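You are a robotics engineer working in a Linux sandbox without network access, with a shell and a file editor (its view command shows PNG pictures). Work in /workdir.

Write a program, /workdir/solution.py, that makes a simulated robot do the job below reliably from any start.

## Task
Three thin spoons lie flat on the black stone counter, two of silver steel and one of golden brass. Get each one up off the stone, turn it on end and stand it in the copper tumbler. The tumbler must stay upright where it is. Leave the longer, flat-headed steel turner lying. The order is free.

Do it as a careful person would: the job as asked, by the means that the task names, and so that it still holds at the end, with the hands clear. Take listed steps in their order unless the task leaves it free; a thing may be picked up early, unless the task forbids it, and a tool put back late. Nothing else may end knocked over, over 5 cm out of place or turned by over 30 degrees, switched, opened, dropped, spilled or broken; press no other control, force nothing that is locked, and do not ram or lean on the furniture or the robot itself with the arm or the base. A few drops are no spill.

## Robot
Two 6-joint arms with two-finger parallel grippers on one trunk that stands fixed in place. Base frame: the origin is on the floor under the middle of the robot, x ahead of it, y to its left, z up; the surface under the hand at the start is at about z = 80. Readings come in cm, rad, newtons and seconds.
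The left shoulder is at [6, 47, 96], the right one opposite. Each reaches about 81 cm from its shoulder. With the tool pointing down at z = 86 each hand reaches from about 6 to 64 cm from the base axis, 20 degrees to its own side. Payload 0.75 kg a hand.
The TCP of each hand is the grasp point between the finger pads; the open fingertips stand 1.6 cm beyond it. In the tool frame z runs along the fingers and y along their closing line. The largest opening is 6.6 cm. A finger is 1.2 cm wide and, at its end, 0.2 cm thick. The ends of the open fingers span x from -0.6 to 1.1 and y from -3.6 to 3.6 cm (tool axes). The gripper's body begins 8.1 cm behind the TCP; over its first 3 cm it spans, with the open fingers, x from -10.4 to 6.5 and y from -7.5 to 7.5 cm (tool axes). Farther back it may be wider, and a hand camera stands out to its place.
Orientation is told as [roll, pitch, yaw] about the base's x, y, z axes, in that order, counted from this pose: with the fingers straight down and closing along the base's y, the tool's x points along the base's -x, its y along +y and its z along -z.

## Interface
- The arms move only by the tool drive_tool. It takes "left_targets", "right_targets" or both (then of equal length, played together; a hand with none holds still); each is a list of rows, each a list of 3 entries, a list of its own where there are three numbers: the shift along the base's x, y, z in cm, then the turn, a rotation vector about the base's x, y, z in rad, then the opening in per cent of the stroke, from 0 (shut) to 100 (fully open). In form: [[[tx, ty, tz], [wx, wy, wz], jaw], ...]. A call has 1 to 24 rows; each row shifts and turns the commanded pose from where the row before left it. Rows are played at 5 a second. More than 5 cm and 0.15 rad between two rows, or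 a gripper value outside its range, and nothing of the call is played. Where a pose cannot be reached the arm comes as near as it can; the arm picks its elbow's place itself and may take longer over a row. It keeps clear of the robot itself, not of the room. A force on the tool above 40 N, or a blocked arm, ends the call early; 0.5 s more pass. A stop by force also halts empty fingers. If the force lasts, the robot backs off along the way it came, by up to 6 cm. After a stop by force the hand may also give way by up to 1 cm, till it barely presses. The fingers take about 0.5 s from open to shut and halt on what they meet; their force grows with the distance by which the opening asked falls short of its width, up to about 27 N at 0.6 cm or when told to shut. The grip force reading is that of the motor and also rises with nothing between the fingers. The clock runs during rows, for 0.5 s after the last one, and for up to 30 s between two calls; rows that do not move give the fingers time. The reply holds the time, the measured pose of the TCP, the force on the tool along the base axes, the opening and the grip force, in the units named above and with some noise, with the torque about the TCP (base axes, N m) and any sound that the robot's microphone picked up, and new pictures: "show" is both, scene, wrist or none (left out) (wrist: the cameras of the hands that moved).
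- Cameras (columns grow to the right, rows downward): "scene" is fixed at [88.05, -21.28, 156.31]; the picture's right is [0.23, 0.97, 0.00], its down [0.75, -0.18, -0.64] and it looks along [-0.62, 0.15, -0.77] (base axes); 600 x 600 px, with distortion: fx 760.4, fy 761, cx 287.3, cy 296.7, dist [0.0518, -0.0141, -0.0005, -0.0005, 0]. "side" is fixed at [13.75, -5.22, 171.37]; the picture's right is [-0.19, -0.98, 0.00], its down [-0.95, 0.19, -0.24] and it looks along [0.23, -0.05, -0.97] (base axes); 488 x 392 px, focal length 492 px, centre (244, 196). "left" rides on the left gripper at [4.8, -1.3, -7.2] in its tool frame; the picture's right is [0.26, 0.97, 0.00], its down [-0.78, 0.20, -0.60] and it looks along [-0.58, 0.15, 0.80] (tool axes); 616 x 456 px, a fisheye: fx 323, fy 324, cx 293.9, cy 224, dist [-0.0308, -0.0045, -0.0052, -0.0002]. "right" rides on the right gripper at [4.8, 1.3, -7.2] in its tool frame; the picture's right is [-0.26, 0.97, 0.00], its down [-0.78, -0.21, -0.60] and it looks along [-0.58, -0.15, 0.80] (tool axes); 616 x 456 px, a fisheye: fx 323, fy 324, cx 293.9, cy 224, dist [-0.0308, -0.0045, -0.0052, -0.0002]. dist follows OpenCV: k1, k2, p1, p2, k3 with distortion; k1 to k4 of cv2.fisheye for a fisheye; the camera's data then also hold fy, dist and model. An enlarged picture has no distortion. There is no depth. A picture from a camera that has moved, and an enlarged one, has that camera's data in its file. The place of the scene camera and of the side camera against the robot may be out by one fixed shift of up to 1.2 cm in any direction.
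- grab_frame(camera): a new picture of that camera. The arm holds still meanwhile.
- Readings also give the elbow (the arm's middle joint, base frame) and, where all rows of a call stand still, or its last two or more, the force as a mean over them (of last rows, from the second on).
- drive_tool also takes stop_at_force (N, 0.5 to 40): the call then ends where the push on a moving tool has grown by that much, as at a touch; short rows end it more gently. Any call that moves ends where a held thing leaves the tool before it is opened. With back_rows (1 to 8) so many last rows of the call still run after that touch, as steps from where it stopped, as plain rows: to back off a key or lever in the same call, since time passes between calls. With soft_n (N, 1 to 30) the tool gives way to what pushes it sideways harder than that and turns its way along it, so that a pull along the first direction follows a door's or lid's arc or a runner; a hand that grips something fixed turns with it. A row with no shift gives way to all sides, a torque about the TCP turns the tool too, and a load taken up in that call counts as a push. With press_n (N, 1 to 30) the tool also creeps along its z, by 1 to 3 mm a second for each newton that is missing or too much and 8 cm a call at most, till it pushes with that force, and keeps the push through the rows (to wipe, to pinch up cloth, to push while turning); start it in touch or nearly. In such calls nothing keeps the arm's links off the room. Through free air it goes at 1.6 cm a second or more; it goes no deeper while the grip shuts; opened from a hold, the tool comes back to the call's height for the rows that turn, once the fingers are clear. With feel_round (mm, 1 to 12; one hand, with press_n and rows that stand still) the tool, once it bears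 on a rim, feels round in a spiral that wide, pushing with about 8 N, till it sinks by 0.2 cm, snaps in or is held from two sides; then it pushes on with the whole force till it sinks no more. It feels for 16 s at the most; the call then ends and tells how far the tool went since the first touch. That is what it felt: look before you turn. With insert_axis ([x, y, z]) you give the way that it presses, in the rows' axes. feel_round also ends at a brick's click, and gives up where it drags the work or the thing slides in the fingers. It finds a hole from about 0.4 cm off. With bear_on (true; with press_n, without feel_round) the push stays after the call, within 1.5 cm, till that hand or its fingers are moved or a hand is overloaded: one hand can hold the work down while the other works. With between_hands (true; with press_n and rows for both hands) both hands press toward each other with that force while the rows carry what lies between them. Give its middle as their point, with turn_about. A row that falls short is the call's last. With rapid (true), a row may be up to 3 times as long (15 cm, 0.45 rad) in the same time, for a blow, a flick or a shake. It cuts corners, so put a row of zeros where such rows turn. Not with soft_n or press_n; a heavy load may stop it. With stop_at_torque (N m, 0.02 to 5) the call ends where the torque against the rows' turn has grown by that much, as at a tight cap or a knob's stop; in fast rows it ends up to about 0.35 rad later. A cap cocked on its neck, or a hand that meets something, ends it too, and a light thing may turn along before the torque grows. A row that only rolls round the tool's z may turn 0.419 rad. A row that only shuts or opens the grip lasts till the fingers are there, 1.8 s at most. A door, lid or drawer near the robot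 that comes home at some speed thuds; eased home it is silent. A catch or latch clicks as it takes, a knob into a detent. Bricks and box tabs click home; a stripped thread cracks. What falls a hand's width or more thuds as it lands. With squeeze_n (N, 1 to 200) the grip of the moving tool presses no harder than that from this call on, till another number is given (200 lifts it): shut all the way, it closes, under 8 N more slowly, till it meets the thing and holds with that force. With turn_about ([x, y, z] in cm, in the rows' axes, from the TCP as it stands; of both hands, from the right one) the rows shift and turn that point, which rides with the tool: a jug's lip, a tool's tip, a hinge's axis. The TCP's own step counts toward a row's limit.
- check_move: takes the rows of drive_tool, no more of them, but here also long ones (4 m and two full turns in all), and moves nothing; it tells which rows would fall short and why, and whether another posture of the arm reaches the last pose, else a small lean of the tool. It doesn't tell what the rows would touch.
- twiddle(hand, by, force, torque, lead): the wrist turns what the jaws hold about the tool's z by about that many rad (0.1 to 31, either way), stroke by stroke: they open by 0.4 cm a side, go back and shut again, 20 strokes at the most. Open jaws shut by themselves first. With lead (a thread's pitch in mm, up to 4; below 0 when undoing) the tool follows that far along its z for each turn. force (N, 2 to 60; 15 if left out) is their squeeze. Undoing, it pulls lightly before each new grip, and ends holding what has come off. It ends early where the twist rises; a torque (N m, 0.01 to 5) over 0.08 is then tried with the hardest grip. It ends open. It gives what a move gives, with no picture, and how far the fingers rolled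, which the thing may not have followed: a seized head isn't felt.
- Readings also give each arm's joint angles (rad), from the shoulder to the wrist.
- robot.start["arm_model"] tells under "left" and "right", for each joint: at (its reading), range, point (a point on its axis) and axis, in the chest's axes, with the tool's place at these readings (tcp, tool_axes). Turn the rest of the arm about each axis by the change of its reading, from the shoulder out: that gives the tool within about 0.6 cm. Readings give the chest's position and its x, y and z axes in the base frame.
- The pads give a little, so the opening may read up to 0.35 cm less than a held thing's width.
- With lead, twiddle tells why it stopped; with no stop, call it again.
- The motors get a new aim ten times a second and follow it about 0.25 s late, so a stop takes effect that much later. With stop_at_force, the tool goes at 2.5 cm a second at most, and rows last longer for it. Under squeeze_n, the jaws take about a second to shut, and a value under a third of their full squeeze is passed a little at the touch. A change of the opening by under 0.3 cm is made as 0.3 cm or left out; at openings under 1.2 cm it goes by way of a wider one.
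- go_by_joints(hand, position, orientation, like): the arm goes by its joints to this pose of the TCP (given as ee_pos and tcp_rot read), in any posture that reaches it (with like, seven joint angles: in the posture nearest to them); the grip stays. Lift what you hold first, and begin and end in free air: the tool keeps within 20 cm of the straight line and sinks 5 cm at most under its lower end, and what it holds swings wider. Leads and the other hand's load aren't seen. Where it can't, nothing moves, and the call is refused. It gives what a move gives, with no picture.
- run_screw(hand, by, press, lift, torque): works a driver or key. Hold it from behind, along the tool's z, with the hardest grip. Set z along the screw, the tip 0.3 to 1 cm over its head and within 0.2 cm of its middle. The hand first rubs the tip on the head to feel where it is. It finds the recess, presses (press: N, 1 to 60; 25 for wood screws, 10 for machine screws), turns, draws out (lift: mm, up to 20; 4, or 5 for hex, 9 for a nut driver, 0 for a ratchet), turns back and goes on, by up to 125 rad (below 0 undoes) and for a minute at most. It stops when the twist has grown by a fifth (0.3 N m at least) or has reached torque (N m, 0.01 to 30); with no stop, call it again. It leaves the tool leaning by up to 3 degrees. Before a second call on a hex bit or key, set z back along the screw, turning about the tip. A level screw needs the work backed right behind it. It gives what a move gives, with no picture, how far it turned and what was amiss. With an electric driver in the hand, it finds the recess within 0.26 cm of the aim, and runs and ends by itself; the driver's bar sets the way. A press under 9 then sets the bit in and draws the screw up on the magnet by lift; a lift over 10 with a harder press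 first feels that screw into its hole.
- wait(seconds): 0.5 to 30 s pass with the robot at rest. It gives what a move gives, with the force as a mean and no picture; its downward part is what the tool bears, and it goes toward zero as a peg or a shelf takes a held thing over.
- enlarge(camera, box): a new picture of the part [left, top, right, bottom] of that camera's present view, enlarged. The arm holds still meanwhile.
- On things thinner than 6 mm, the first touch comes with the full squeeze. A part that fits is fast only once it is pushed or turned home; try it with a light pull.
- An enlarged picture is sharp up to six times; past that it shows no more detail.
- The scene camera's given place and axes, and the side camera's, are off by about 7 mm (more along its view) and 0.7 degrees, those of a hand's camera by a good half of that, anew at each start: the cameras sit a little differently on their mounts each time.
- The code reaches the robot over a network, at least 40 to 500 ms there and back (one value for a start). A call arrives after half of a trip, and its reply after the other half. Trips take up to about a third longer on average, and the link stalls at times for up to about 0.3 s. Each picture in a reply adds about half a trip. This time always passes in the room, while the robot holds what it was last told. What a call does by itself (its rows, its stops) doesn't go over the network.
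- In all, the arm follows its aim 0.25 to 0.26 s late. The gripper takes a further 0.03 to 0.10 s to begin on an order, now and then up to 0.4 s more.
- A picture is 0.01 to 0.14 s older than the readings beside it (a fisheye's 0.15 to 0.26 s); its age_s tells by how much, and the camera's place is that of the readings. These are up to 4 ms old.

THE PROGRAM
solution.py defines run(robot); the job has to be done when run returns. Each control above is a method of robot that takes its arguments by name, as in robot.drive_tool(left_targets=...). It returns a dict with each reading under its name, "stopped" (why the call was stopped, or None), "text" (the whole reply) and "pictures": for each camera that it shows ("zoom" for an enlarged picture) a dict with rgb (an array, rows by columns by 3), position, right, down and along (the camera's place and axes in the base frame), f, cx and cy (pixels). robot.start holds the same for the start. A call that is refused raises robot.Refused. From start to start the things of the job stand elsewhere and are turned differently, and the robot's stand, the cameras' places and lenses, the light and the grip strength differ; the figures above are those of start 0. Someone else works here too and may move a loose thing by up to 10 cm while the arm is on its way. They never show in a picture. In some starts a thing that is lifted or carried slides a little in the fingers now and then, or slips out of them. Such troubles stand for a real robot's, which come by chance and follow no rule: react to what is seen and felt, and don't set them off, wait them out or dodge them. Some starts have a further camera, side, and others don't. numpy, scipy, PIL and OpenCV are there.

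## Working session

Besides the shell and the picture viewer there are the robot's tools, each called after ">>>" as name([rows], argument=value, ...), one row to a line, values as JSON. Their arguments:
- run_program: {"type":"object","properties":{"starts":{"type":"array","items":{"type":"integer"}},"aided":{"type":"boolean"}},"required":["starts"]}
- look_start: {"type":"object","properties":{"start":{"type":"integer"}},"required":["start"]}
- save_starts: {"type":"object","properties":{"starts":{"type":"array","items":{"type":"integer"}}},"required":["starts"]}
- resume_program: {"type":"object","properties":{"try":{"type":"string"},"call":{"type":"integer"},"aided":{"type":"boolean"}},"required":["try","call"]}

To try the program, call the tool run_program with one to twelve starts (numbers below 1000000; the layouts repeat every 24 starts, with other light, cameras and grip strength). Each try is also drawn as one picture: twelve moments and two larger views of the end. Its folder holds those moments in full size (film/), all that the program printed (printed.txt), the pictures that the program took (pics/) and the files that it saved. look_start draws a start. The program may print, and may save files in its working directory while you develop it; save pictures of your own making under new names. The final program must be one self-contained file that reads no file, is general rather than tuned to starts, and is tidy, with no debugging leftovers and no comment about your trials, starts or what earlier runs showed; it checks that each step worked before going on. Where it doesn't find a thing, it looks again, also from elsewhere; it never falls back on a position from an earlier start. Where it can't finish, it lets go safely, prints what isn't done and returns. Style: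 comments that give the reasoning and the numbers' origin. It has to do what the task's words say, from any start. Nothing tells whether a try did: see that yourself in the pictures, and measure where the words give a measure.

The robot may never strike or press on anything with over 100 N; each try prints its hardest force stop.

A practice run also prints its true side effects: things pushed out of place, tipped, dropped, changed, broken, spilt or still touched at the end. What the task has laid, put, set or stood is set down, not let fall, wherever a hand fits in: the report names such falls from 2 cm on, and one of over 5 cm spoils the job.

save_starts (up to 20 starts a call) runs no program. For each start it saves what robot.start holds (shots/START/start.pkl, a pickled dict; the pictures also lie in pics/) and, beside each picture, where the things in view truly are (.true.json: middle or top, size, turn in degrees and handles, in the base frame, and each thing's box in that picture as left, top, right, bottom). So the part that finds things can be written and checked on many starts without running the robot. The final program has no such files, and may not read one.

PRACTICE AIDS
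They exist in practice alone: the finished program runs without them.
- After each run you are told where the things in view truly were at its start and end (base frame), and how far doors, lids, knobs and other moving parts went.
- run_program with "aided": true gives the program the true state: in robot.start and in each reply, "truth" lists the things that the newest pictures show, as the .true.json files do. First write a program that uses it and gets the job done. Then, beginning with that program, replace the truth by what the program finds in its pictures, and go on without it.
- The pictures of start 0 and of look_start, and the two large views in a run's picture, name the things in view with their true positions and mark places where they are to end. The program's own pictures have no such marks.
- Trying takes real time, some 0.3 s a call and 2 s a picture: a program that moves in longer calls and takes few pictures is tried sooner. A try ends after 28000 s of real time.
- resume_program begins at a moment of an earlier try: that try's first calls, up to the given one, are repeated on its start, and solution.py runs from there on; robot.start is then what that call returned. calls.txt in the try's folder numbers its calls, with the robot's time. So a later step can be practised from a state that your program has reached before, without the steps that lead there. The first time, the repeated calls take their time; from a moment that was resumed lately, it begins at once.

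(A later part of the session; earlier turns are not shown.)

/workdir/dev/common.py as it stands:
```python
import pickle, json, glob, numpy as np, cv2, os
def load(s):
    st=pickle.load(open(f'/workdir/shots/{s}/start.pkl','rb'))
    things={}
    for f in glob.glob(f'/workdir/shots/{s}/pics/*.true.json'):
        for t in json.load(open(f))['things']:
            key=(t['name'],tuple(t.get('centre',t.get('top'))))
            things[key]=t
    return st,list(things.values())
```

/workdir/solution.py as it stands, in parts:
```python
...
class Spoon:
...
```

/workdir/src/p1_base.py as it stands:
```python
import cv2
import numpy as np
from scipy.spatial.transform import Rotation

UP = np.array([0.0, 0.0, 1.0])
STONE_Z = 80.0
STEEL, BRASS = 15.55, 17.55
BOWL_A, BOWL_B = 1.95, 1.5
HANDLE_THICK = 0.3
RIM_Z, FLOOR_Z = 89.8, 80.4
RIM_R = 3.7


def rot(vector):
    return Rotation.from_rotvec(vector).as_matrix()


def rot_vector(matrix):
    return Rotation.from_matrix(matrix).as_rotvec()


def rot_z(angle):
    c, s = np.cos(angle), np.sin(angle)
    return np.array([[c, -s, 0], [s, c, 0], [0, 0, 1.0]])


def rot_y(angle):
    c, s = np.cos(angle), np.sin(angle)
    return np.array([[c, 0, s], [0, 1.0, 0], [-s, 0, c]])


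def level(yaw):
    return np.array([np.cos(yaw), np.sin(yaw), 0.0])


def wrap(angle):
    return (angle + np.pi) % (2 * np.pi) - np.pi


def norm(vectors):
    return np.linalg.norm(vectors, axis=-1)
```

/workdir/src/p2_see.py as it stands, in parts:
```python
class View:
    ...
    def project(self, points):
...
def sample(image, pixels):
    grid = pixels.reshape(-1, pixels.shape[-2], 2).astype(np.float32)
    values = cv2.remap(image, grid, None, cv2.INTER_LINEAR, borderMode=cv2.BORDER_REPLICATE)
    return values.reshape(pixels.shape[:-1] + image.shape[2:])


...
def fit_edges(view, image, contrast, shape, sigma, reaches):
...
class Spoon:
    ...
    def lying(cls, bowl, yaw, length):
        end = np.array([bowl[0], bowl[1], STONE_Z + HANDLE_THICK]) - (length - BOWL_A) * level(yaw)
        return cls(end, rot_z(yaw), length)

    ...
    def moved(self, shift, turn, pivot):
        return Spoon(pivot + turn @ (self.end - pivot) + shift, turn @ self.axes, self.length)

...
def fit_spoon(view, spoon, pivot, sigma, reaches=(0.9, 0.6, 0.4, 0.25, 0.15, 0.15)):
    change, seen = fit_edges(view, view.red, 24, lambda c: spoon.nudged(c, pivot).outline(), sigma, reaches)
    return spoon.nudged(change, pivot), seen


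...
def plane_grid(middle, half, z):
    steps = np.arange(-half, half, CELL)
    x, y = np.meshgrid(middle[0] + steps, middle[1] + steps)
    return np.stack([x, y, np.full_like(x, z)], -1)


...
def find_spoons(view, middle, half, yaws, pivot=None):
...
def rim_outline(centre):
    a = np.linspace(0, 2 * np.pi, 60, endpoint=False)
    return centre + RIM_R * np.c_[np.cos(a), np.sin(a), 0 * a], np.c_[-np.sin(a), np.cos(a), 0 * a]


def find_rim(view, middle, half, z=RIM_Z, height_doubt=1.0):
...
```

```bash
cd /workdir && cat > src/p3_move.py <<'E'


DOWN = np.diag([-1.0, 1.0, -1.0])
NIP = np.array([0.55, 0.0, 1.5])
OPEN = 6.6
STILL = [[0, 0, 0], [0, 0, 0]]


class Trouble(Exception):
    """A step did not work: the job makes things safe, looks again and tries anew."""


def attitude(heading, lean):
    return rot_z(heading) @ rot_y(-lean) @ DOWN


def hand_hull(jaw):
    fingers = [(x, side * (jaw / 2 + 0.3 + 3.5 * t), 1.6 - 9.7 * t) for t in np.linspace(0, 1, 6)
               for x in (-0.6 - 3.5 * t, 1.1 + 2.5 * t) for side in (-1, 0, 1)]
    rail = [(x, y, z) for z in (-8.1, -11.1) for x in (-4.5, 0, 4.5) for y in (-7.5, -4, 0, 4, 7.5)]
    motor = [(x, y, z) for z in (-8.1, -11.1) for x in (-10.4, -7.5, 6.5) for y in (-3.2, 0, 3.2)]
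    camera = [(x, y, -6.5) for x in (3.3, 6.5) for y in (-3, 0, 3)]
    wrist = [(4.5 * np.cos(a), 4.5 * np.sin(a), z) for z in (-14, -18, -22) for a in np.arange(8) * np.pi / 4]
    return np.array(fingers + rail + motor + camera + wrist) - NIP


class Room:
    def __init__(self):
        self.rim = None
        self.lean_to = None

    def clearance(self, points):
        x, y, z = points.T
        gaps = [np.maximum(x - 20, z - 84), np.max([48 - x, y + 48, z - 93], axis=0)]
        if self.rim is not None:
            gaps.append(np.maximum(norm(points[:, :2] - self.rim[:2]) - RIM_R, z - RIM_Z))
            if self.lean_to is not None:
                handles = self.rim + 3.5 * level(self.lean_to)
                gaps.append(np.maximum(norm(points[:, :2] - handles[:2]) - 3.0, z - STONE_Z - BRASS))
        return np.min(gaps)


class Arm:
    def __init__(self, robot, name, room):
        self.robot, self.name, self.room = robot, name, room
        self.reading = robot.start
        self.jaw = OPEN
        self.held = None
        model = robot.start["arm_model"][name]
        self.real = [i for i, axis in enumerate(model["axis"]) if norm(axis) > 0.5]
        self.limits = np.array([model["range"][i] for i in self.real])
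        points = np.array([model["point"][i] for i in self.real])
        at = np.array(model["at"])[self.real]
        self.shoulder = np.array(robot.start["chest position"]) + points[1]
        self.sign = np.sign(model["axis"][0][2])
        upper = points[2] - points[1]
        self.upper, self.fore = norm(upper), norm(points[4] - points[2])
        self.hand = np.array([0, 0, norm(model["tcp"] - points[4])]) + NIP
        self.crank = np.arctan2(upper @ level(self.sign * at[0]), upper[2]) - at[1]

    @property
    def axes(self):
        return Rotation.from_euler("xyz", self.reading[self.name + "_tcp_rot"]).as_matrix() @ DOWN

    @property
    def nip(self):
        return np.array(self.reading[self.name + "_ee_pos"]) + self.axes @ NIP

    @property
    def joints(self):
        return np.array(self.reading[self.name + "_joint angles"])[self.real]

    @property
    def width(self):
        return self.reading[self.name + "_gripper_width"]

    def chain(self, q):
        base = rot_z(self.sign * q[0])
        fore = base @ rot_y(q[1] + q[2])
        axes = fore @ rot_z(self.sign * q[3]) @ rot_y(q[4]) @ rot_z(self.sign * q[5])
        elbow = self.shoulder + self.upper * (base @ rot_y(q[1] + self.crank))[:, 2]
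        wrist = elbow + self.fore * fore[:, 2]
        return elbow, wrist, wrist + axes @ self.hand, axes

    def solve(self, nip, axes, spare=0.3):
        wrist = nip - axes @ self.hand - self.shoulder
        span = norm(wrist)
        if not 12 < span < self.upper + self.fore - spare:
            return None
        yaw = np.arctan2(wrist[1], wrist[0])
        bend = np.arccos((span ** 2 - self.upper ** 2 - self.fore ** 2) / (2 * self.upper * self.fore))
        lift = np.arccos(wrist[2] / span) - np.arctan2(self.fore * np.sin(bend), self.upper + self.fore * np.cos(bend))
        m = (rot_z(yaw) @ rot_y(lift + bend)).T @ axes
        q = np.array([self.sign * yaw, lift - self.crank, bend + self.crank, self.sign * np.arctan2(m[1, 2], m[0, 2]),
                      np.arccos(np.clip(m[2, 2], -1, 1)), self.sign * np.arctan2(m[2, 1], -m[2, 0])])
        margin = 0.02 + 0.07 * spare
        inside = np.all(q > self.limits[:, 0] + margin) and np.all(q < self.limits[:, 1] - margin)
        return q if inside and q[4] > 0.2 + margin else None

    def body(self, q, hull):
        elbow, wrist, nip, axes = self.chain(q)
        forearm = np.linspace(wrist, elbow, 7) - 4 * UP
        return np.vstack([nip + hull @ axes.T, forearm])

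    def reaches(self, poses, spare, jaw=None):
        postures = [self.solve(nip, axes, spare) for nip, axes in poses]
        if any(q is None for q in postures) or np.abs(np.diff(postures, axis=0)).max(initial=0) > 0.7:
            return None
        if jaw is not None:
            hull = hand_hull(jaw)
            if min(self.room.clearance(self.body(q, hull)) for q in postures) < 0.8 + 0.6 * spare:
                return None
        return np.array(postures)

    def play(self, steps, **options):
        rows = [[list(map(float, shift)), list(map(float, turn)), 100 * self.jaw / OPEN] for shift, turn in steps]
        for first in range(0, len(rows), 24):
            self.reading = self.robot.drive_tool(**{self.name + "_targets": rows[first:first + 24]}, **options)
            if self.held is not None and self.width < 0.25:
                self.held = None
                raise Trouble("the spoon slipped out of the fingers")
            if self.reading["stopped"]:
                return False
        return True

    def follow(self, poses, stride=3.5, swing=0.13):
        steps, last, last_axes = [], self.nip - self.axes @ NIP, self.axes
        for nip, axes in poses:
            tcp = nip - axes @ NIP
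            shift, turn = tcp - last, rot_vector(axes @ last_axes.T)
            count = int(max(norm(shift) / stride, norm(turn) / swing)) + 1
            steps += [(shift / count, turn / count)] * count
            last, last_axes = tcp, axes
        return self.play(steps + [STILL])

    def move(self, nip, axes, stride=1.5, within=1.0, tries=2):
        stops = 0
        for _ in range(tries):
            while not self.follow([(nip, axes)], stride, 0.04 * stride):
                stops += 1
                if stops > 1:
                    raise Trouble("the %s arm was stopped: %s" % (self.name, self.reading["stopped"]))
            if norm(self.nip - nip) < within:
                break

    def rise(self, height):
        goal, axes = self.nip + height * UP, self.axes
        for _ in range(5):
            self.follow([(goal + 0.7 * UP, axes)], 1.2)
            if self.nip[2] > goal[2] - 1:
                return
        raise Trouble("the %s hand does not rise" % self.name)

    def route(self, goal):
        hull, centre = hand_hull(self.jaw), np.zeros(3)
        if self.held is not None:
            hull, centre = np.vstack([hull, self.held.at(np.linspace(0, self.held.length, 6))]), self.held.middle

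        def room_at(q):
            points = self.body(q, hull)
            return min(self.room.clearance(points), points[:, 2].min() - STONE_Z)

        share = np.linspace(0, 1, 25)
        postures = self.joints + np.outer(share, goal - self.joints)
        poses = [self.chain(q)[2:] for q in postures]
        arc = np.array([nip + axes @ centre for nip, axes in poses])
        line = arc[0] + np.outer(share, arc[-1] - arc[0])
        if self.held is not None:
            line[:, 2] = np.maximum(arc[0, 2] - 25 * share, arc[-1, 2] - 40 * (1 - share)).clip(min(arc[[0, -1], 2]))
        need = np.minimum(4.5, np.minimum(room_at(postures[0]) + 12 * share, room_at(goal) + 12 * (1 - share)) - 0.2)
        for straight in (1.0, 0.6, 0.3, 0.0):
            path = arc + straight * (line - arc)

            def posture(i, lift):
                return self.solve(path[i] - poses[i][1] @ centre + lift * UP, poses[i][1], 0.1)

            def fits(i, lift):
                q = posture(i, lift)
                return q is not None and room_at(q) > need[i]

            lifts = np.array([next((h for h in np.arange(0, 24, 1.0) if fits(i, h)), np.inf) for i in range(25)])
            if np.isinf(lifts).any():
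                continue
            lifts = np.max(lifts - 1.5 * np.abs(np.arange(25)[:, None] - np.arange(25)), axis=1)
            lifted = [posture(i, lifts[i]) for i in range(25)]
            if all(q is not None for q in lifted) and np.abs(np.diff(lifted, axis=0)).max() < 0.45:
                return [self.chain(q)[2:] for q in lifted + [goal]]
        raise Trouble("no free way for the %s arm" % self.name)

    def travel(self, nip, axes):
        goal = self.solve(nip, axes, 0.15)
        if goal is None:
            raise Trouble("out of the %s arm's reach" % self.name)
        for _ in range(3):
            poses, kept = self.route(goal), [(self.nip, self.axes)]
            for pose, after in zip(poses, poses[1:]):
                if norm(after[0] - kept[-1][0]) > 3.4 or norm(rot_vector(after[1] @ kept[-1][1].T)) > 0.125:
                    kept.append(pose)
            if self.follow(kept[1:] + poses[-1:]):
                return
            self.rise(2)
        raise Trouble("the %s arm was stopped: %s" % (self.name, self.reading["stopped"]))

    def grip(self, jaw):
        self.jaw = jaw
        self.play([STILL] * 3)

    def press(self, jaw, force, rows):
        self.jaw = jaw
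        self.play([STILL] * rows, press_n=force, insert_axis=[0, 0, -1])

    def look(self):
        return View(self.robot.grab_frame(camera=self.name)["pictures"][self.name])

    def park(self):
        home = self.shoulder + [20, 0, 12]
        self.jaw = OPEN
        if norm(self.nip - home) > 5:
            self.travel(home, attitude(0, 0))
E
cat > src/p4_job.py <<'E'


GRIP_AT = 2.6
PINCH_Z = STONE_Z + 0.15
PICK_JAW = 3.4
LEANS = np.radians([20, 30, 10])
HOVER = 2.0
PLACES = [(0.0, 0.7, 0.13), (-0.5, -0.3, 0.19), (-0.9, -1.2, 0.24)]

Grasp = namedtuple("Grasp", "arm along swing lean")


def grasp_poses(spoon, grasp, caution=1.0):
    heading = spoon.yaw + grasp.swing
    axes = attitude(heading, grasp.lean)
    point = np.append(spoon.at(grasp.along)[:2], PINCH_Z)
    behind = np.max((point - spoon.at(np.array([0, spoon.length]))) @ level(heading))
    back = caution * max(behind - 1.2 + 6.5 * grasp.lean, 0)
    return [(point - back * level(heading) + 7 * UP, axes), (point + 4 * UP, axes), (point, axes)]


def strain(postures):
    return 2 * max(0, 0.7 - postures[:, 4].min()) + max(0, 0.9 - postures[:, 2].min())


def in_hand(grasp, length):
    axes = attitude(0, grasp.lean).T
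    return Spoon(axes @ [-grasp.along, 0, HANDLE_THICK / 2], axes, length)


def hang(held, tip, approach, tilt=0.0):
    pitch = np.arctan2(held.axes[2, 0], -held.axes[0, 0])
    axes = attitude(approach + np.pi, pitch - np.pi / 2 + tilt)
    return tip - axes @ held.at(held.length), axes


def gap_between(one, other):
    return norm(one[:, None, :2] - other[None, :, :2]).min()


def along(spoon):
    return spoon.at(np.linspace(0, spoon.length, 16))


def unbent(spoon, nip):
    tilt = rot_z(spoon.yaw) @ spoon.axes.T
    return spoon.moved(0, tilt, nip)


class Job:
    def __init__(self, robot):
        self.robot = robot
        self.room = Room()
        self.arms = [Arm(robot, name, self.room) for name in ("left", "right")]
        self.stood = 0
        self.lying = []
        self.views = []
        self.failures = []
        self.rim_is_rough = True
        self.rest = None

    # ---- looking

    def note(self, view, pivot=None):
        self.views.append(view)
        middle = np.array([48.0, 0.0])
        for match, spoon, seen in find_spoons(view, middle, 56, np.radians(np.arange(0, 360, 4)), pivot):
            spoon = spoon if pivot is None else unbent(spoon, pivot)
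            on_counter = 22 < spoon.middle[0] < 80 and abs(spoon.middle[1]) < 55
            if match > 0.56 and seen[SIDES].mean() > 0.75 and on_counter:
                twin = [s for s in self.lying if norm(s.middle - spoon.middle) < 6 and abs(wrap(s.yaw - spoon.yaw)) < 0.4]
                if not twin:
                    self.lying.append(spoon)
        return [r[2] for r in find_rim(view, middle, 42, height_doubt=0.01) if r[0] > 0.4 and r[1] > 0.45][:1]

    def update_rim(self, rims):
        if rims and (self.room.rim is None or min(norm((r - self.room.rim)[:2]) for r in rims) > 4):
            self.room.rim = np.mean([r for r in rims if norm(r - rims[0]) < 6], axis=0)
            self.rim_is_rough = True

    def survey(self):
        for arm in self.arms:
            arm.park()
        self.lying, self.views, rims = [], [], []
        for camera in ("scene", "side"):
            if camera in self.robot.start["pictures"]:
                rims += self.note(View(self.robot.grab_frame(camera=camera)["pictures"][camera]))
        self.update_rim(rims)
        if self.room.rim is None or not (self.candidates() or self.stood >= 3):
            self.search()

    def search(self):
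        for arm in self.arms:
            side = np.sign(arm.shoulder[1])
            for x, y, lean in ((30, 34, 0.1), (40, 32, 0.3), (40, 10, 0.3), (30, 10, 0.1)):
                arm.travel(np.array([x, side * y, STONE_Z + 28]), attitude(0, lean))
                rims = self.note(arm.look(), arm.nip)
                if self.room.rim is None:
                    self.update_rim(rims)
            arm.park()
            if self.room.rim is not None and len(self.candidates()) + self.stood >= 3:
                return

    def failed_at(self, spoon):
        return [grasp for place, grasp in self.failures if norm(place - spoon.middle) < 4]

    def candidates(self):
        return [s for s in self.lying if len(self.failed_at(s)) < 5]

    def is_bare(self, spoon):
        for view in self.views:
            plane = plane_grid(spoon.middle, 13, STONE_Z)
            top = cv2.medianBlur(np.log(sample(view.red, view.project(plane)) + 10), 5)
            bright = plane[top > np.median(top) + 0.8]
            mine = [along(s) for s in self.lying]
            bright = bright[norm(bright[:, None, :2] - np.vstack(mine)[:, :2]).min(axis=1) > 4]
            bright = bright[norm(view.project(bright) - view.project(self.room.rim)) > 5.5 * view.focal[0] / norm(
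                view.eye - self.room.rim)]
            if len(bright) and gap_between(bright, along(spoon)) < 4:
                return False
        return True

    # ---- planning

    def grasp_cost(self, spoon, grasp, spare):
        poses = grasp_poses(spoon, grasp)
        postures = grasp.arm.reaches(poses[1:], spare, PICK_JAW)
        if postures is None:
            return None
        for caution in (1.0, 0.6, 0.3):
            if grasp.arm.reaches(grasp_poses(spoon, grasp, caution)[:2], spare / 2, OPEN) is not None:
                return strain(postures) + 1 - caution + self.failed_at(spoon).count(grasp), caution
        return None

    def approaches(self, arm, lean, spare):
        found = []
        for approach in np.radians(np.arange(-150, 151, 10)):
            poses = [hang(in_hand(Grasp(arm, GRIP_AT, 0, lean), length), self.room.rim + height * UP, approach, tilt)
                     for length, height, tilt in ((BRASS, HOVER + 8, 0), (STEEL, HOVER, 0), (STEEL, -9, 0.24))]
            postures = arm.reaches(poses, spare)
            if postures is not None:
                wanted = 0 if self.room.lean_to is None else self.room.lean_to
                found.append((abs(wrap(approach - wanted)) + strain(postures), approach))
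        return min(found, default=None)

    def plan_standing(self, spoon, spare):
        plans = []
        for (arm, rank), way in self.ways.items():
            grasp = Grasp(arm, GRIP_AT, 0, LEANS[rank])
            cost = way and self.grasp_cost(spoon, grasp, spare)
            if cost:
                plans.append((cost[0] + way[0] + 0.25 * rank, grasp, way[1]))
        return min(plans, key=lambda plan: plan[0], default=None)

    def plan_shifting(self, spoon, spare):
        grasps = []
        for arm, place, flip, skew, lean in product(self.arms, (GRIP_AT, 5, 7.5, spoon.length - 5.5), (0, np.pi),
                                                    (0, -0.3, 0.3, -0.6, 0.6), np.radians([15, 0, 30, -15, 40])):
            grasp = Grasp(arm, place, flip + skew, lean)
            cost = self.grasp_cost(spoon, grasp, spare)
            if cost:
                grasps.append((cost[0] + abs(lean - 0.25) + 2 * abs(skew), grasp, flip))
        grasps.sort(key=lambda g: g[0])
        others = [along(s) for s in self.lying if norm(s.middle - spoon.middle) > 4]
        targets = [Spoon(np.array([x, y, STONE_Z + HANDLE_THICK]) - spoon.length / 2 * level(yaw), rot_z(yaw), spoon.length)
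                   for x, y, yaw in product(range(38, 56, 4), range(-32, 33, 4), np.radians(np.arange(-180, 180, 20)))]
        best = None
        for effort, target in sorted(((norm(t.middle - spoon.middle) / 20 + abs(wrap(t.yaw - spoon.yaw)) / 4, t)
                                      for t in targets), key=lambda pair: pair[0]):
            if not grasps or best and effort + grasps[0][0] > best[0]:
                break
            line = along(target)
            if (line[:, 0].min() < 35 or np.abs(line[:, 1]).max() > 37 or gap_between(line, self.room.rim[None]) < 10
                    or any(gap_between(line, other) < 6 for other in others)):
                continue
            then = self.plan_standing(target, 3.5)
            if then is None:
                continue
            for cost, grasp, flip in grasps:
                total = effort + cost + then[0] / 2
                if best and total > best[0]:
                    break
                poses = grasp_poses(target, grasp._replace(swing=flip))[1:]
                if grasp.arm.reaches(poses, 1.5, PICK_JAW) is not None:
                    if self.is_bare(target):
                        best = (total, grasp, target)
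                    break
        return best

    def plan(self, spoon, spare):
        self.ways = {(arm, rank): self.approaches(arm, lean, 2.5 if self.rim_is_rough else 1.8)
                     for arm in self.arms for rank, lean in enumerate(LEANS)}
        standing = self.plan_standing(spoon, spare)
        if standing and standing[0] < 2.0:
            return standing
        shifting = self.plan_shifting(spoon, spare)
        return shifting or standing

    # ---- the steps

    def sight_rim(self, arm, half):
        rims = [r for r in find_rim(arm.look(), self.room.rim, half, height_doubt=2.0) if r[0] > 0.4 and r[1] > 0.5]
        if not rims:
            self.room.rim = None
            raise Trouble("the tumbler is not where it was seen")
        return rims[0][2]

    def measure_tumbler(self, arm, held, approach):
        arm.travel(*hang(held, self.room.rim + (HOVER + 12) * UP, approach))
        for _ in range(3):
            aim = np.append(self.room.rim[:2], RIM_Z)
            arm.move(*hang(held, aim + (HOVER + 8) * UP, approach), within=2)
            high, high_nip = self.sight_rim(arm, 14), arm.nip
            self.room.rim = np.append(high[:2], RIM_Z)
            if norm((high - aim)[:2]) < 3:
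                break
        arm.move(high_nip - 8 * UP, arm.axes, within=1.5)
        low = self.sight_rim(arm, 4)
        sunk = arm.nip - high_nip
        turn = np.cross(sunk + high - low, sunk) / norm(sunk) ** 2
        plumb = rot(turn * min(1, 0.12 / (norm(turn) + 1e-9)))
        self.room.rim = arm.nip + plumb @ (low - arm.nip)
        self.rim_is_rough = False
        return plumb

    def sight_spoon(self, spoon, grasp):
        arm = grasp.arm
        caution = self.grasp_cost(spoon, grasp, 0.3)[1]
        arm.travel(*grasp_poses(spoon, grasp, caution)[0])
        found = find_spoons(arm.look(), spoon.at(spoon.length - BOWL_A), 22,
                            spoon.yaw + np.radians(np.arange(-24, 25, 4)), arm.nip)
        found = [(norm(s.middle - spoon.middle) / 20 - match, s) for match, s, seen in found
                 if match > 0.35 and seen[SIDES].mean() > 0.6 and norm(s.middle - spoon.middle) < 11]
        if not found:
            raise Trouble("no spoon where one was seen")
        return min(found, key=lambda f: f[0])[1]

    def track(self, arm, spoon):
        spoon, seen = fit_spoon(arm.look(), spoon, arm.nip, [0.6, 0.6, 0.4, 0.01, 0.02, 0.05])
        if seen[SIDES].mean() < 0.45 or seen[END].mean() + seen[BOWL].mean() < 0.4:
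            raise Trouble("the spoon is no longer under the hand")
        return spoon

    def pick(self, spoon, grasp):
        arm = grasp.arm
        arm.jaw = PICK_JAW + 2 * abs(np.sin(grasp.swing))
        point, axes = grasp_poses(unbent(spoon, arm.nip), grasp)[2]
        arm.move(point + 4 * UP, axes, within=2)
        for height in (2.2, 1.8, 1.6, 1.6):
            arm.move(point + height * UP, axes, 1.0, tries=1)
            spoon = self.track(arm, spoon)
            flat = unbent(spoon, arm.nip)
            point, axes = grasp_poses(flat, grasp)[2]
            point[2] = np.clip(flat.end[2] - HANDLE_THICK / 2, PINCH_Z - 0.5, PINCH_Z + 0.8)
            off = flat.axes.T @ (arm.nip - point)
            if abs(off[0]) < 0.5 and abs(off[1]) < 0.4 and off[2] < 2.8 and norm(rot_vector(axes @ arm.axes.T)) < 0.05:
                break
        arm.press(arm.jaw, 6, 10)
        spoon = self.track(arm, spoon)
        off = spoon.axes.T @ (arm.nip - spoon.at(grasp.along))
        if abs(off[0]) > 1.3 or abs(off[1]) > 1.0 or off[2] > 0.9:
            raise Trouble("the fingertips came down beside the mark")
        arm.press(2.0 + 1.5 * abs(np.sin(grasp.swing)), 8, 5)
        arm.press(0, 8, 6)
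        if arm.width < 0.3:
            raise Trouble("the fingers shut on nothing")
        self.rest = (arm.nip, arm.axes)
        held = spoon.moved(-arm.nip, np.eye(3), 0).moved(0, arm.axes.T, np.zeros(3))
        normal = held.axes[:, 2]
        skew = np.arcsin(held.axes[1, 0]) * np.sign(np.cross(normal, held.axes[:, 0])[1])
        held = held.moved(0, rot(-skew * normal), held.at(-held.end @ held.axes[:, 0]))
        arm.held = held.moved([0, -held.end[1], 0], np.eye(3), 0)
        if grasp.swing == 0:
            self.refit(arm, [0.3, 0.4, 0.1, 0.01, 0.01, 0.02])
        arm.rise(3)
        if grasp.swing == 0:
            self.refit(arm, [0.3, 0.1, 0.1, 0.01, 0.08, 0.02])

    def refit(self, arm, sigma):
        before = arm.held.moved(arm.nip, arm.axes, np.zeros(3))
        spoon, seen = fit_spoon(arm.look(), before, arm.nip, sigma, (0.6, 0.4, 0.25, 0.15, 0.15))
        held = spoon.moved(-arm.nip, np.eye(3), 0).moved(0, arm.axes.T, np.zeros(3))
        if seen[END].mean() >= 0.5 and abs(held.axes[1, 0]) < 0.07:
            arm.held = held
        return seen

    def set_down(self, arm, nip, axes):
        arm.travel(nip + 3.5 * UP, axes)
        arm.move(nip + 1.0 * UP, axes, 0.8, tries=1)
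        for _ in range(3):
            before = arm.nip[2]
            arm.move(nip - 0.2 * UP, axes, 0.4, tries=1)
            if arm.nip[2] < nip[2] + 0.3 or before - arm.nip[2] < 0.1 and arm.nip[2] < nip[2] + 1.0:
                break
        arm.held = None
        arm.grip(2.5)
        arm.rise(5)

    def shift(self, grasp, target):
        flip = np.pi * round(grasp.swing / np.pi)
        nip, axes = grasp_poses(target, grasp._replace(swing=flip))[2]
        nip[2] = self.rest[0][2]
        self.set_down(grasp.arm, nip, axes)

    def stand(self, arm, approach, plumb):
        ahead = level(approach)
        entry, foot, tilt = PLACES[min(self.stood, 2)]
        nominal = hang(arm.held, self.room.rim, approach)[1]
        held = arm.held.moved(0, nominal.T @ plumb @ nominal, np.zeros(3))

        def pose(offset, height, tilt=0.0):
            return hang(held, self.room.rim + offset * ahead + height * UP, approach, tilt)

        def tip():
            return arm.nip + arm.axes @ held.at(held.length) - self.room.rim

        arm.travel(*pose(entry - 1, HOVER + 3))
        for _ in range(4):
            arm.move(*pose(entry, HOVER), 1.0, tries=1)
            expected = arm.nip + plumb.T @ (self.room.rim - arm.nip)
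            change, seen = fit_edges(arm.look(), "ruddy", 20, lambda c: rim_outline(expected + c), [0.5, 0.5, 0.02],
                                     (0.9, 0.6, 0.4, 0.25, 0.15))
            if seen.mean() < 0.12:
                raise Trouble("the tumbler is not under the spoon")
            if seen.mean() > 0.2:
                self.room.rim = self.room.rim + change
            if norm((tip() - entry * ahead)[:2]) < 0.4:
                break
        depth = FLOOR_Z - RIM_Z
        for share, height in ((0, 0.5), (0, -2), (0.6, -5.5), (1, depth + 1.5), (1, depth + 0.4)):
            arm.move(*pose(entry + share * (foot - entry), height, share * tilt), 0.6, tries=1)
        if tip()[2] > depth + 1.2:
            arm.move(*pose(foot, depth + 0.4, tilt), 0.4, tries=1)
        if tip()[2] > depth + 3.5:
            raise Trouble("the spoon does not go down into the tumbler")
        arm.held = None
        arm.grip(2.2)
        self.stood += 1
        if self.room.lean_to is None:
            self.room.lean_to = approach
        arm.move(arm.nip - 3 * ahead + 7 * UP, arm.axes, within=3)
        arm.jaw = OPEN
        arm.move(*pose(0, HOVER + 2), 2.5, within=3)
        self.sight_rim(arm, 4)

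    def work_on(self, spoon):
        spare = 1.5
        for _ in range(3):
            plan = self.plan(spoon, spare) or self.plan(spoon, 0.4)
            if plan is None:
                self.failures += [(spoon.middle, None)] * 2
                raise Trouble("a spoon lies out of reach")
            _, grasp, aim = plan
            arm, standing = grasp.arm, not isinstance(aim, Spoon)
            for other in self.arms:
                if other is not arm:
                    other.park()
            if standing:
                plumb = self.measure_tumbler(arm, in_hand(grasp, spoon.length), aim)
            if self.grasp_cost(spoon, grasp, 0.3) is None:
                continue
            self.failures.append((spoon.middle, grasp))
            seen = self.sight_spoon(spoon, grasp)
            spoon, spare = unbent(seen, arm.nip), 0.8
            if arm.reaches(grasp_poses(spoon, grasp)[1:], 0.4, PICK_JAW) is None:
                continue
            self.pick(seen, grasp)
            if standing:
                self.stand(arm, aim, plumb)
            else:
                self.shift(grasp, aim)
            self.failures.pop()
            return

    def make_safe(self):
        for arm in self.arms:
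            if arm.held is not None:
                if self.room.rim is not None and norm((arm.nip - self.room.rim)[:2]) < 6 and arm.nip[2] > RIM_Z:
                    arm.rise(max(RIM_Z + arm.held.length + 2 - arm.nip[2], 1))
                self.set_down(arm, *self.rest)
            elif arm.nip[2] < STONE_Z + 4:
                arm.grip(PICK_JAW)
                arm.rise(5)

    def run(self):
        for _ in range(20):
            try:
                self.make_safe()
                self.survey()
                if self.room.rim is None or not self.candidates():
                    break
                self.work_on(min(self.candidates(), key=lambda s: (len(self.failed_at(s)) // 2,
                                                                   gap_between(along(s), self.room.rim[None]))))
            except (Trouble, self.robot.Refused) as trouble:
                print("Trying again:", trouble)
        if self.stood < 3 or self.lying:
            print("Not done: %d of the 3 spoons stand in the tumbler." % min(self.stood, 3 - len(self.lying)))


def run(robot):
    Job(robot).run()
E
python3 - <<'E'
s=open('/workdir/src/p1_base.py').read()
s=s.replace('import cv2\n','from collections import namedtuple\nfrom itertools import product\n\nimport cv2\n',1)
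open('/workdir/src/p1_base.py','w').write(s)
s=open('/workdir/src/p4_job.py').read()
s=s.replace('''            change, seen = fit_edges(arm.look(), "ruddy", 20,''','''            view = arm.look()
            change, seen = fit_edges(view, view.ruddy, 20,''')
open('/workdir/src/p4_job.py','w').write(s)
E
cat > dev/build.py <<'E'
import sys,glob
s=''.join(open(f).read() for f in sorted(glob.glob('/workdir/src/p*.py')))
if __name__=='__main__':
    if 'dev' in sys.argv: s+=open('/workdir/dev/hook.py').read()
    open('/workdir/solution.py','w').write(s)
E
cat > dev/t_plan.py <<'E'
import sys,time; sys.path.insert(0,'dev')
from common import load
from build import s as SRC
exec(SRC)
np.set_printoptions(precision=1,suppress=True,linewidth=200)
class Fake:
    def __init__(s,st): s.start=st
def setq(arm,q):
    _,_,nip,R=arm.chain(q); o=dict(arm.reading); qq=np.zeros(7); qq[arm.real]=q
    o[arm.name+'_joint angles']=qq; o[arm.name+'_ee_pos']=nip-R@NIP; o[arm.name+'_tcp_rot']=Rotation.from_matrix(R@DOWN).as_euler('xyz'); arm.reading=o
def go(arm,nip,R):
    q=arm.solve(nip,R,.15); P=arm.route(q); setq(arm,q)
    c=np.array([p+r@(arm.held.middle if arm.held is not None else np.zeros(3)) for p,r in P]); return c
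def sim(j,sp,depth=0):
    t0=time.time(); p=j.plan(sp,1.5) or j.plan(sp,.4)
    if p is None: return 'NOPLAN'
    c,g,aim=p; arm=g.arm; out='%s%d c%.1f'%(arm.name[0],round(np.degrees(g.lean)),c)
    try:
        arm.held=None; arm.jaw=OPEN; home=(arm.shoulder+[20,0,12],attitude(0,0)); setq(arm,arm.solve(*home))
        if not isinstance(aim,Spoon): go(arm,*hang(in_hand(g,sp.length),j.room.rim+14*UP,aim)); setq(arm,arm.solve(*hang(in_hand(g,sp.length),j.room.rim+2*UP,aim)))
        P=grasp_poses(sp,g,j.grasp_cost(sp,g,.3)[1]); go(arm,*P[0]); setq(arm,arm.solve(*P[1])); arm.jaw=0
        if isinstance(aim,Spoon):
            flip=np.pi*round(g.swing/np.pi); h=in_hand(g,sp.length); arm.held=h.moved(0,rot(flip*h.axes[:,2]),np.zeros(3))
            C=go(arm,*grasp_poses(aim,g._replace(swing=flip))[1]); arm.held=None; arm.jaw=OPEN; go(arm,*home)
            j.lying=[s for s in j.lying if s is not sp]+[aim]
            return 'SHIFT(%s d%.0f sw%.1f to %s %d z%.0f %.0fs)>'%(out,g.along,g.swing,aim.middle[:2],np.degrees(aim.yaw),C[:,2].max(),time.time()-t0)+(sim(j,aim,1) if not depth else '??')
        arm.held=in_hand(g,sp.length); C=go(arm,*hang(arm.held,j.room.rim+5*UP-1.5*level(aim),aim)); arm.held=None; arm.jaw=OPEN; go(arm,*home)
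        if j.room.lean_to is None: j.room.lean_to=aim
        j.lying=[s for s in j.lying if s is not sp]
        return out+' a%d z%.0f/%.0f x%.0f'%(round(np.degrees(aim)),np.median(C[:,2]),C[:,2].max(),C[:,0].min()-min(C[0,0],C[-1,0]))
    except Trouble as e: return out+' TROUBLE '+str(e)
if __name__=='__main__':
  for n in range(int(sys.argv[1]),int(sys.argv[2])):
    st,T=load(n); j=Job(Fake(st)); j.rim_is_rough=False
    j.room.rim=np.array([t for t in T if t['name']=='copper tumbler'][0]['centre'][:2]+[RIM_Z])
    j.lying=[Spoon(np.array(t['centre'])-level(np.radians(t['yaw']))*(t['size'][0]+.55)/2,rot_z(np.radians(t['yaw'])),t['size'][0]+.55) for t in T if 'spoon' in t['name']]
    print(n,' | '.join(sim(j,sp) for sp in sorted(j.lying,key=lambda s:gap_between(along(s),j.room.rim[None]))))
E
time python3 dev/t_plan.py 0 24
```

```text
0 r10 c0.9 a0 z100/104 x0 | r20 c0.0 a0 z93/103 x0 | SHIFT(l15 c1.1 d10 sw3.1 to [46.  8.] 59 z86 0s)>r20 c0.0 a0 z99/103 x0
1 SHIFT(l15 c0.8 d10 sw3.1 to [50.  4.] 80 z88 0s)>r20 c0.1 a0 z100/103 x-0 | l20 c0.0 a0 z98/108 x-0 | r10 c0.5 a0 z96/110 x0
2 r20 c0.1 a0 z96/104 x0 | l20 c0.2 a-10 z107/111 x0 | l20 c0.2 a-10 z100/106 x0
3 l20 c0.0 a0 z90/103 x0 | SHIFT(l15 c0.4 d5 sw3.1 to [54. 24.] -119 z85 0s)>l20 c0.0 a0 z101/111 x0 | SHIFT(r15 c0.5 d3 sw3.1 to [ 46. -12.] 119 z85 0s)>r20 c0.3 a20 z100/108 x0
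4 r20 c0.0 a0 z101/104 x0 | l20 c0.0 a0 z108/111 x0 | l10 c0.9 a0 z100/111 x0
5 r20 c0.0 a0 z96/104 x0 | SHIFT(l15 c0.2 d5 sw3.1 to [54. 20.] 40 z85 0s)>l20 c0.0 a0 z103/110 x0 | l10 c0.9 a0 z99/103 x0
6 r20 c0.6 a0 z100/104 x0 | SHIFT(l15 c0.3 d5 sw3.1 to [54. 28.] -119 z85 0s)>l20 c0.0 a0 z96/111 x-0 | l10 c0.5 a0 z94/103 x0
7 r20 c0.0 a0 z101/104 x0 | l20 c0.4 a-20 z103/111 x-0 | l20 c0.4 a-20 z94/103 x-0
8 SHIFT(r15 c0.5 d5 sw3.1 to [ 38. -12.] -80 z85 0s)>l20 c0.0 a0 z91/104 x-0 | l20 c0.0 a0 z103/109 x0 | l20 c0.0 a0 z101/109 x0
9 r20 c0.2 a0 z101/104 x0 | SHIFT(l15 c0.6 d3 sw3.1 to [38. 12.] 80 z85 0s)>r20 c0.0 a0 z92/106 x-0 | l10 c1.4 a-40 z91/109 x0
10 SHIFT(r15 c1.1 d12 sw3.1 to [ 54. -20.] -59 z85 0s)>r20 c0.1 a0 z94/104 x-0 | l20 c0.0 a0 z103/110 x0 | l20 c0.0 a0 z93/103 x0
11 l20 c0.5 a0 z100/103 x0 | l20 c0.0 a0 z96/103 x0 | r20 c0.3 a10 z91/108 x0
12 l20 c0.0 a0 z100/103 x0 | r20 c0.1 a0 z92/110 x0 | SHIFT(l30 c1.1 d10 sw3.1 to [54. 24.] 59 z85 0s)>l20 c0.0 a0 z102/110 x0
13 SHIFT(l15 c0.4 d3 sw3.1 to [38. 20.] 100 z85 0s)>l20 c0.0 a0 z96/103 x0 | r20 c0.0 TROUBLE no free way for the right arm | l20 c0.0 a0 z102/110 x0
14 l20 c0.6 a0 z99/103 x0 | SHIFT(l15 c1.0 d10 sw3.1 to [54. 20.] 59 z85 0s)>l20 c0.0 a0 z100/110 x0 | SHIFT(r0 c0.9 d3 sw3.1 to [ 38. -28.] -100 z85 0s)>r20 c0.0 a0 z98/110 x-0
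15 l20 c0.0 a0 z91/103 x0 | SHIFT(r15 c0.7 d5 sw3.1 to [ 46. -16.] 140 z85 0s)>r20 c0.5 a20 z92/104 x0 | l20 c0.5 a0 z104/110 x0
16 SHIFT(l15 c0.9 d8 sw3.1 to [46. 16.] -140 z85 0s)>l20 c0.2 a-10 z91/104 x0 | SHIFT(l15 c0.4 d3 sw3.1 to [54. 28.] 80 z85 0s)>l20 c0.1 a-10 z102/109 x0 | r10 c1.4 a20 z95/104 x0
17 SHIFT(l15 c0.3 d5 sw0.0 to [46. 12.] 20 z86 0s)>l20 c0.2 a-10 z97/103 x0 | r20 c0.4 a-10 z106/111 x0 | SHIFT(l0 c0.9 d3 sw0.0 to [38. 28.] 100 z89 0s)>l20 c0.0 a-10 z98/109 x0
18 r20 c0.0 a0 z97/104 x0 | l10 c1.8 a-40 z107/111 x0 | r20 c0.0 a0 z93/103 x0Traceback (most recent call last):
  File "/workdir/dev/t_plan.py", line 37, in <module>
    print(n,' | '.join(sim(j,sp) for sp in sorted(j.lying,key=lambda s:gap_between(along(s),j.room.rim[None]))))
            ~~~~~~~~~~^^^^^^^^^^^^^^^^^^^^^^^^^^^^^^^^^^^^^^^^^^^^^^^^^^^^^^^^^^^^^^^^^^^^^^^^^^^^^^^^^^^^^^^^^
  File "/workdir/dev/t_plan.py", line 37, in <genexpr>
    print(n,' | '.join(sim(j,sp) for sp in sorted(j.lying,key=lambda s:gap_between(along(s),j.room.rim[None]))))
                       ~~~^^^^^^
  File "/workdir/dev/t_plan.py", line 20, in sim
    if not isinstance(aim,Spoon): go(arm,*hang(in_hand(g,sp.length),j.room.rim+14*UP,aim)); setq(arm,arm.solve(*hang(in_hand(g,sp.length),j.room.rim+2*UP,aim)))
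                                  ~~^^^^^^^^^^^^^^^^^^^^^^^^^^^^^^^^^^^^^^^^^^^^^^^^^^^^^^
  File "/workdir/dev/t_plan.py", line 12, in go
    q=arm.solve(nip,R,.15); P=arm.route(q); setq(arm,q)
                              ~~~~~~~~~^^^
  File "<string>", line 408, in route
TypeError: unsupported operand type(s) for -: 'NoneType' and 'float'

real	0m7.418s
user	0m7.499s
sys	0m0.068s
```

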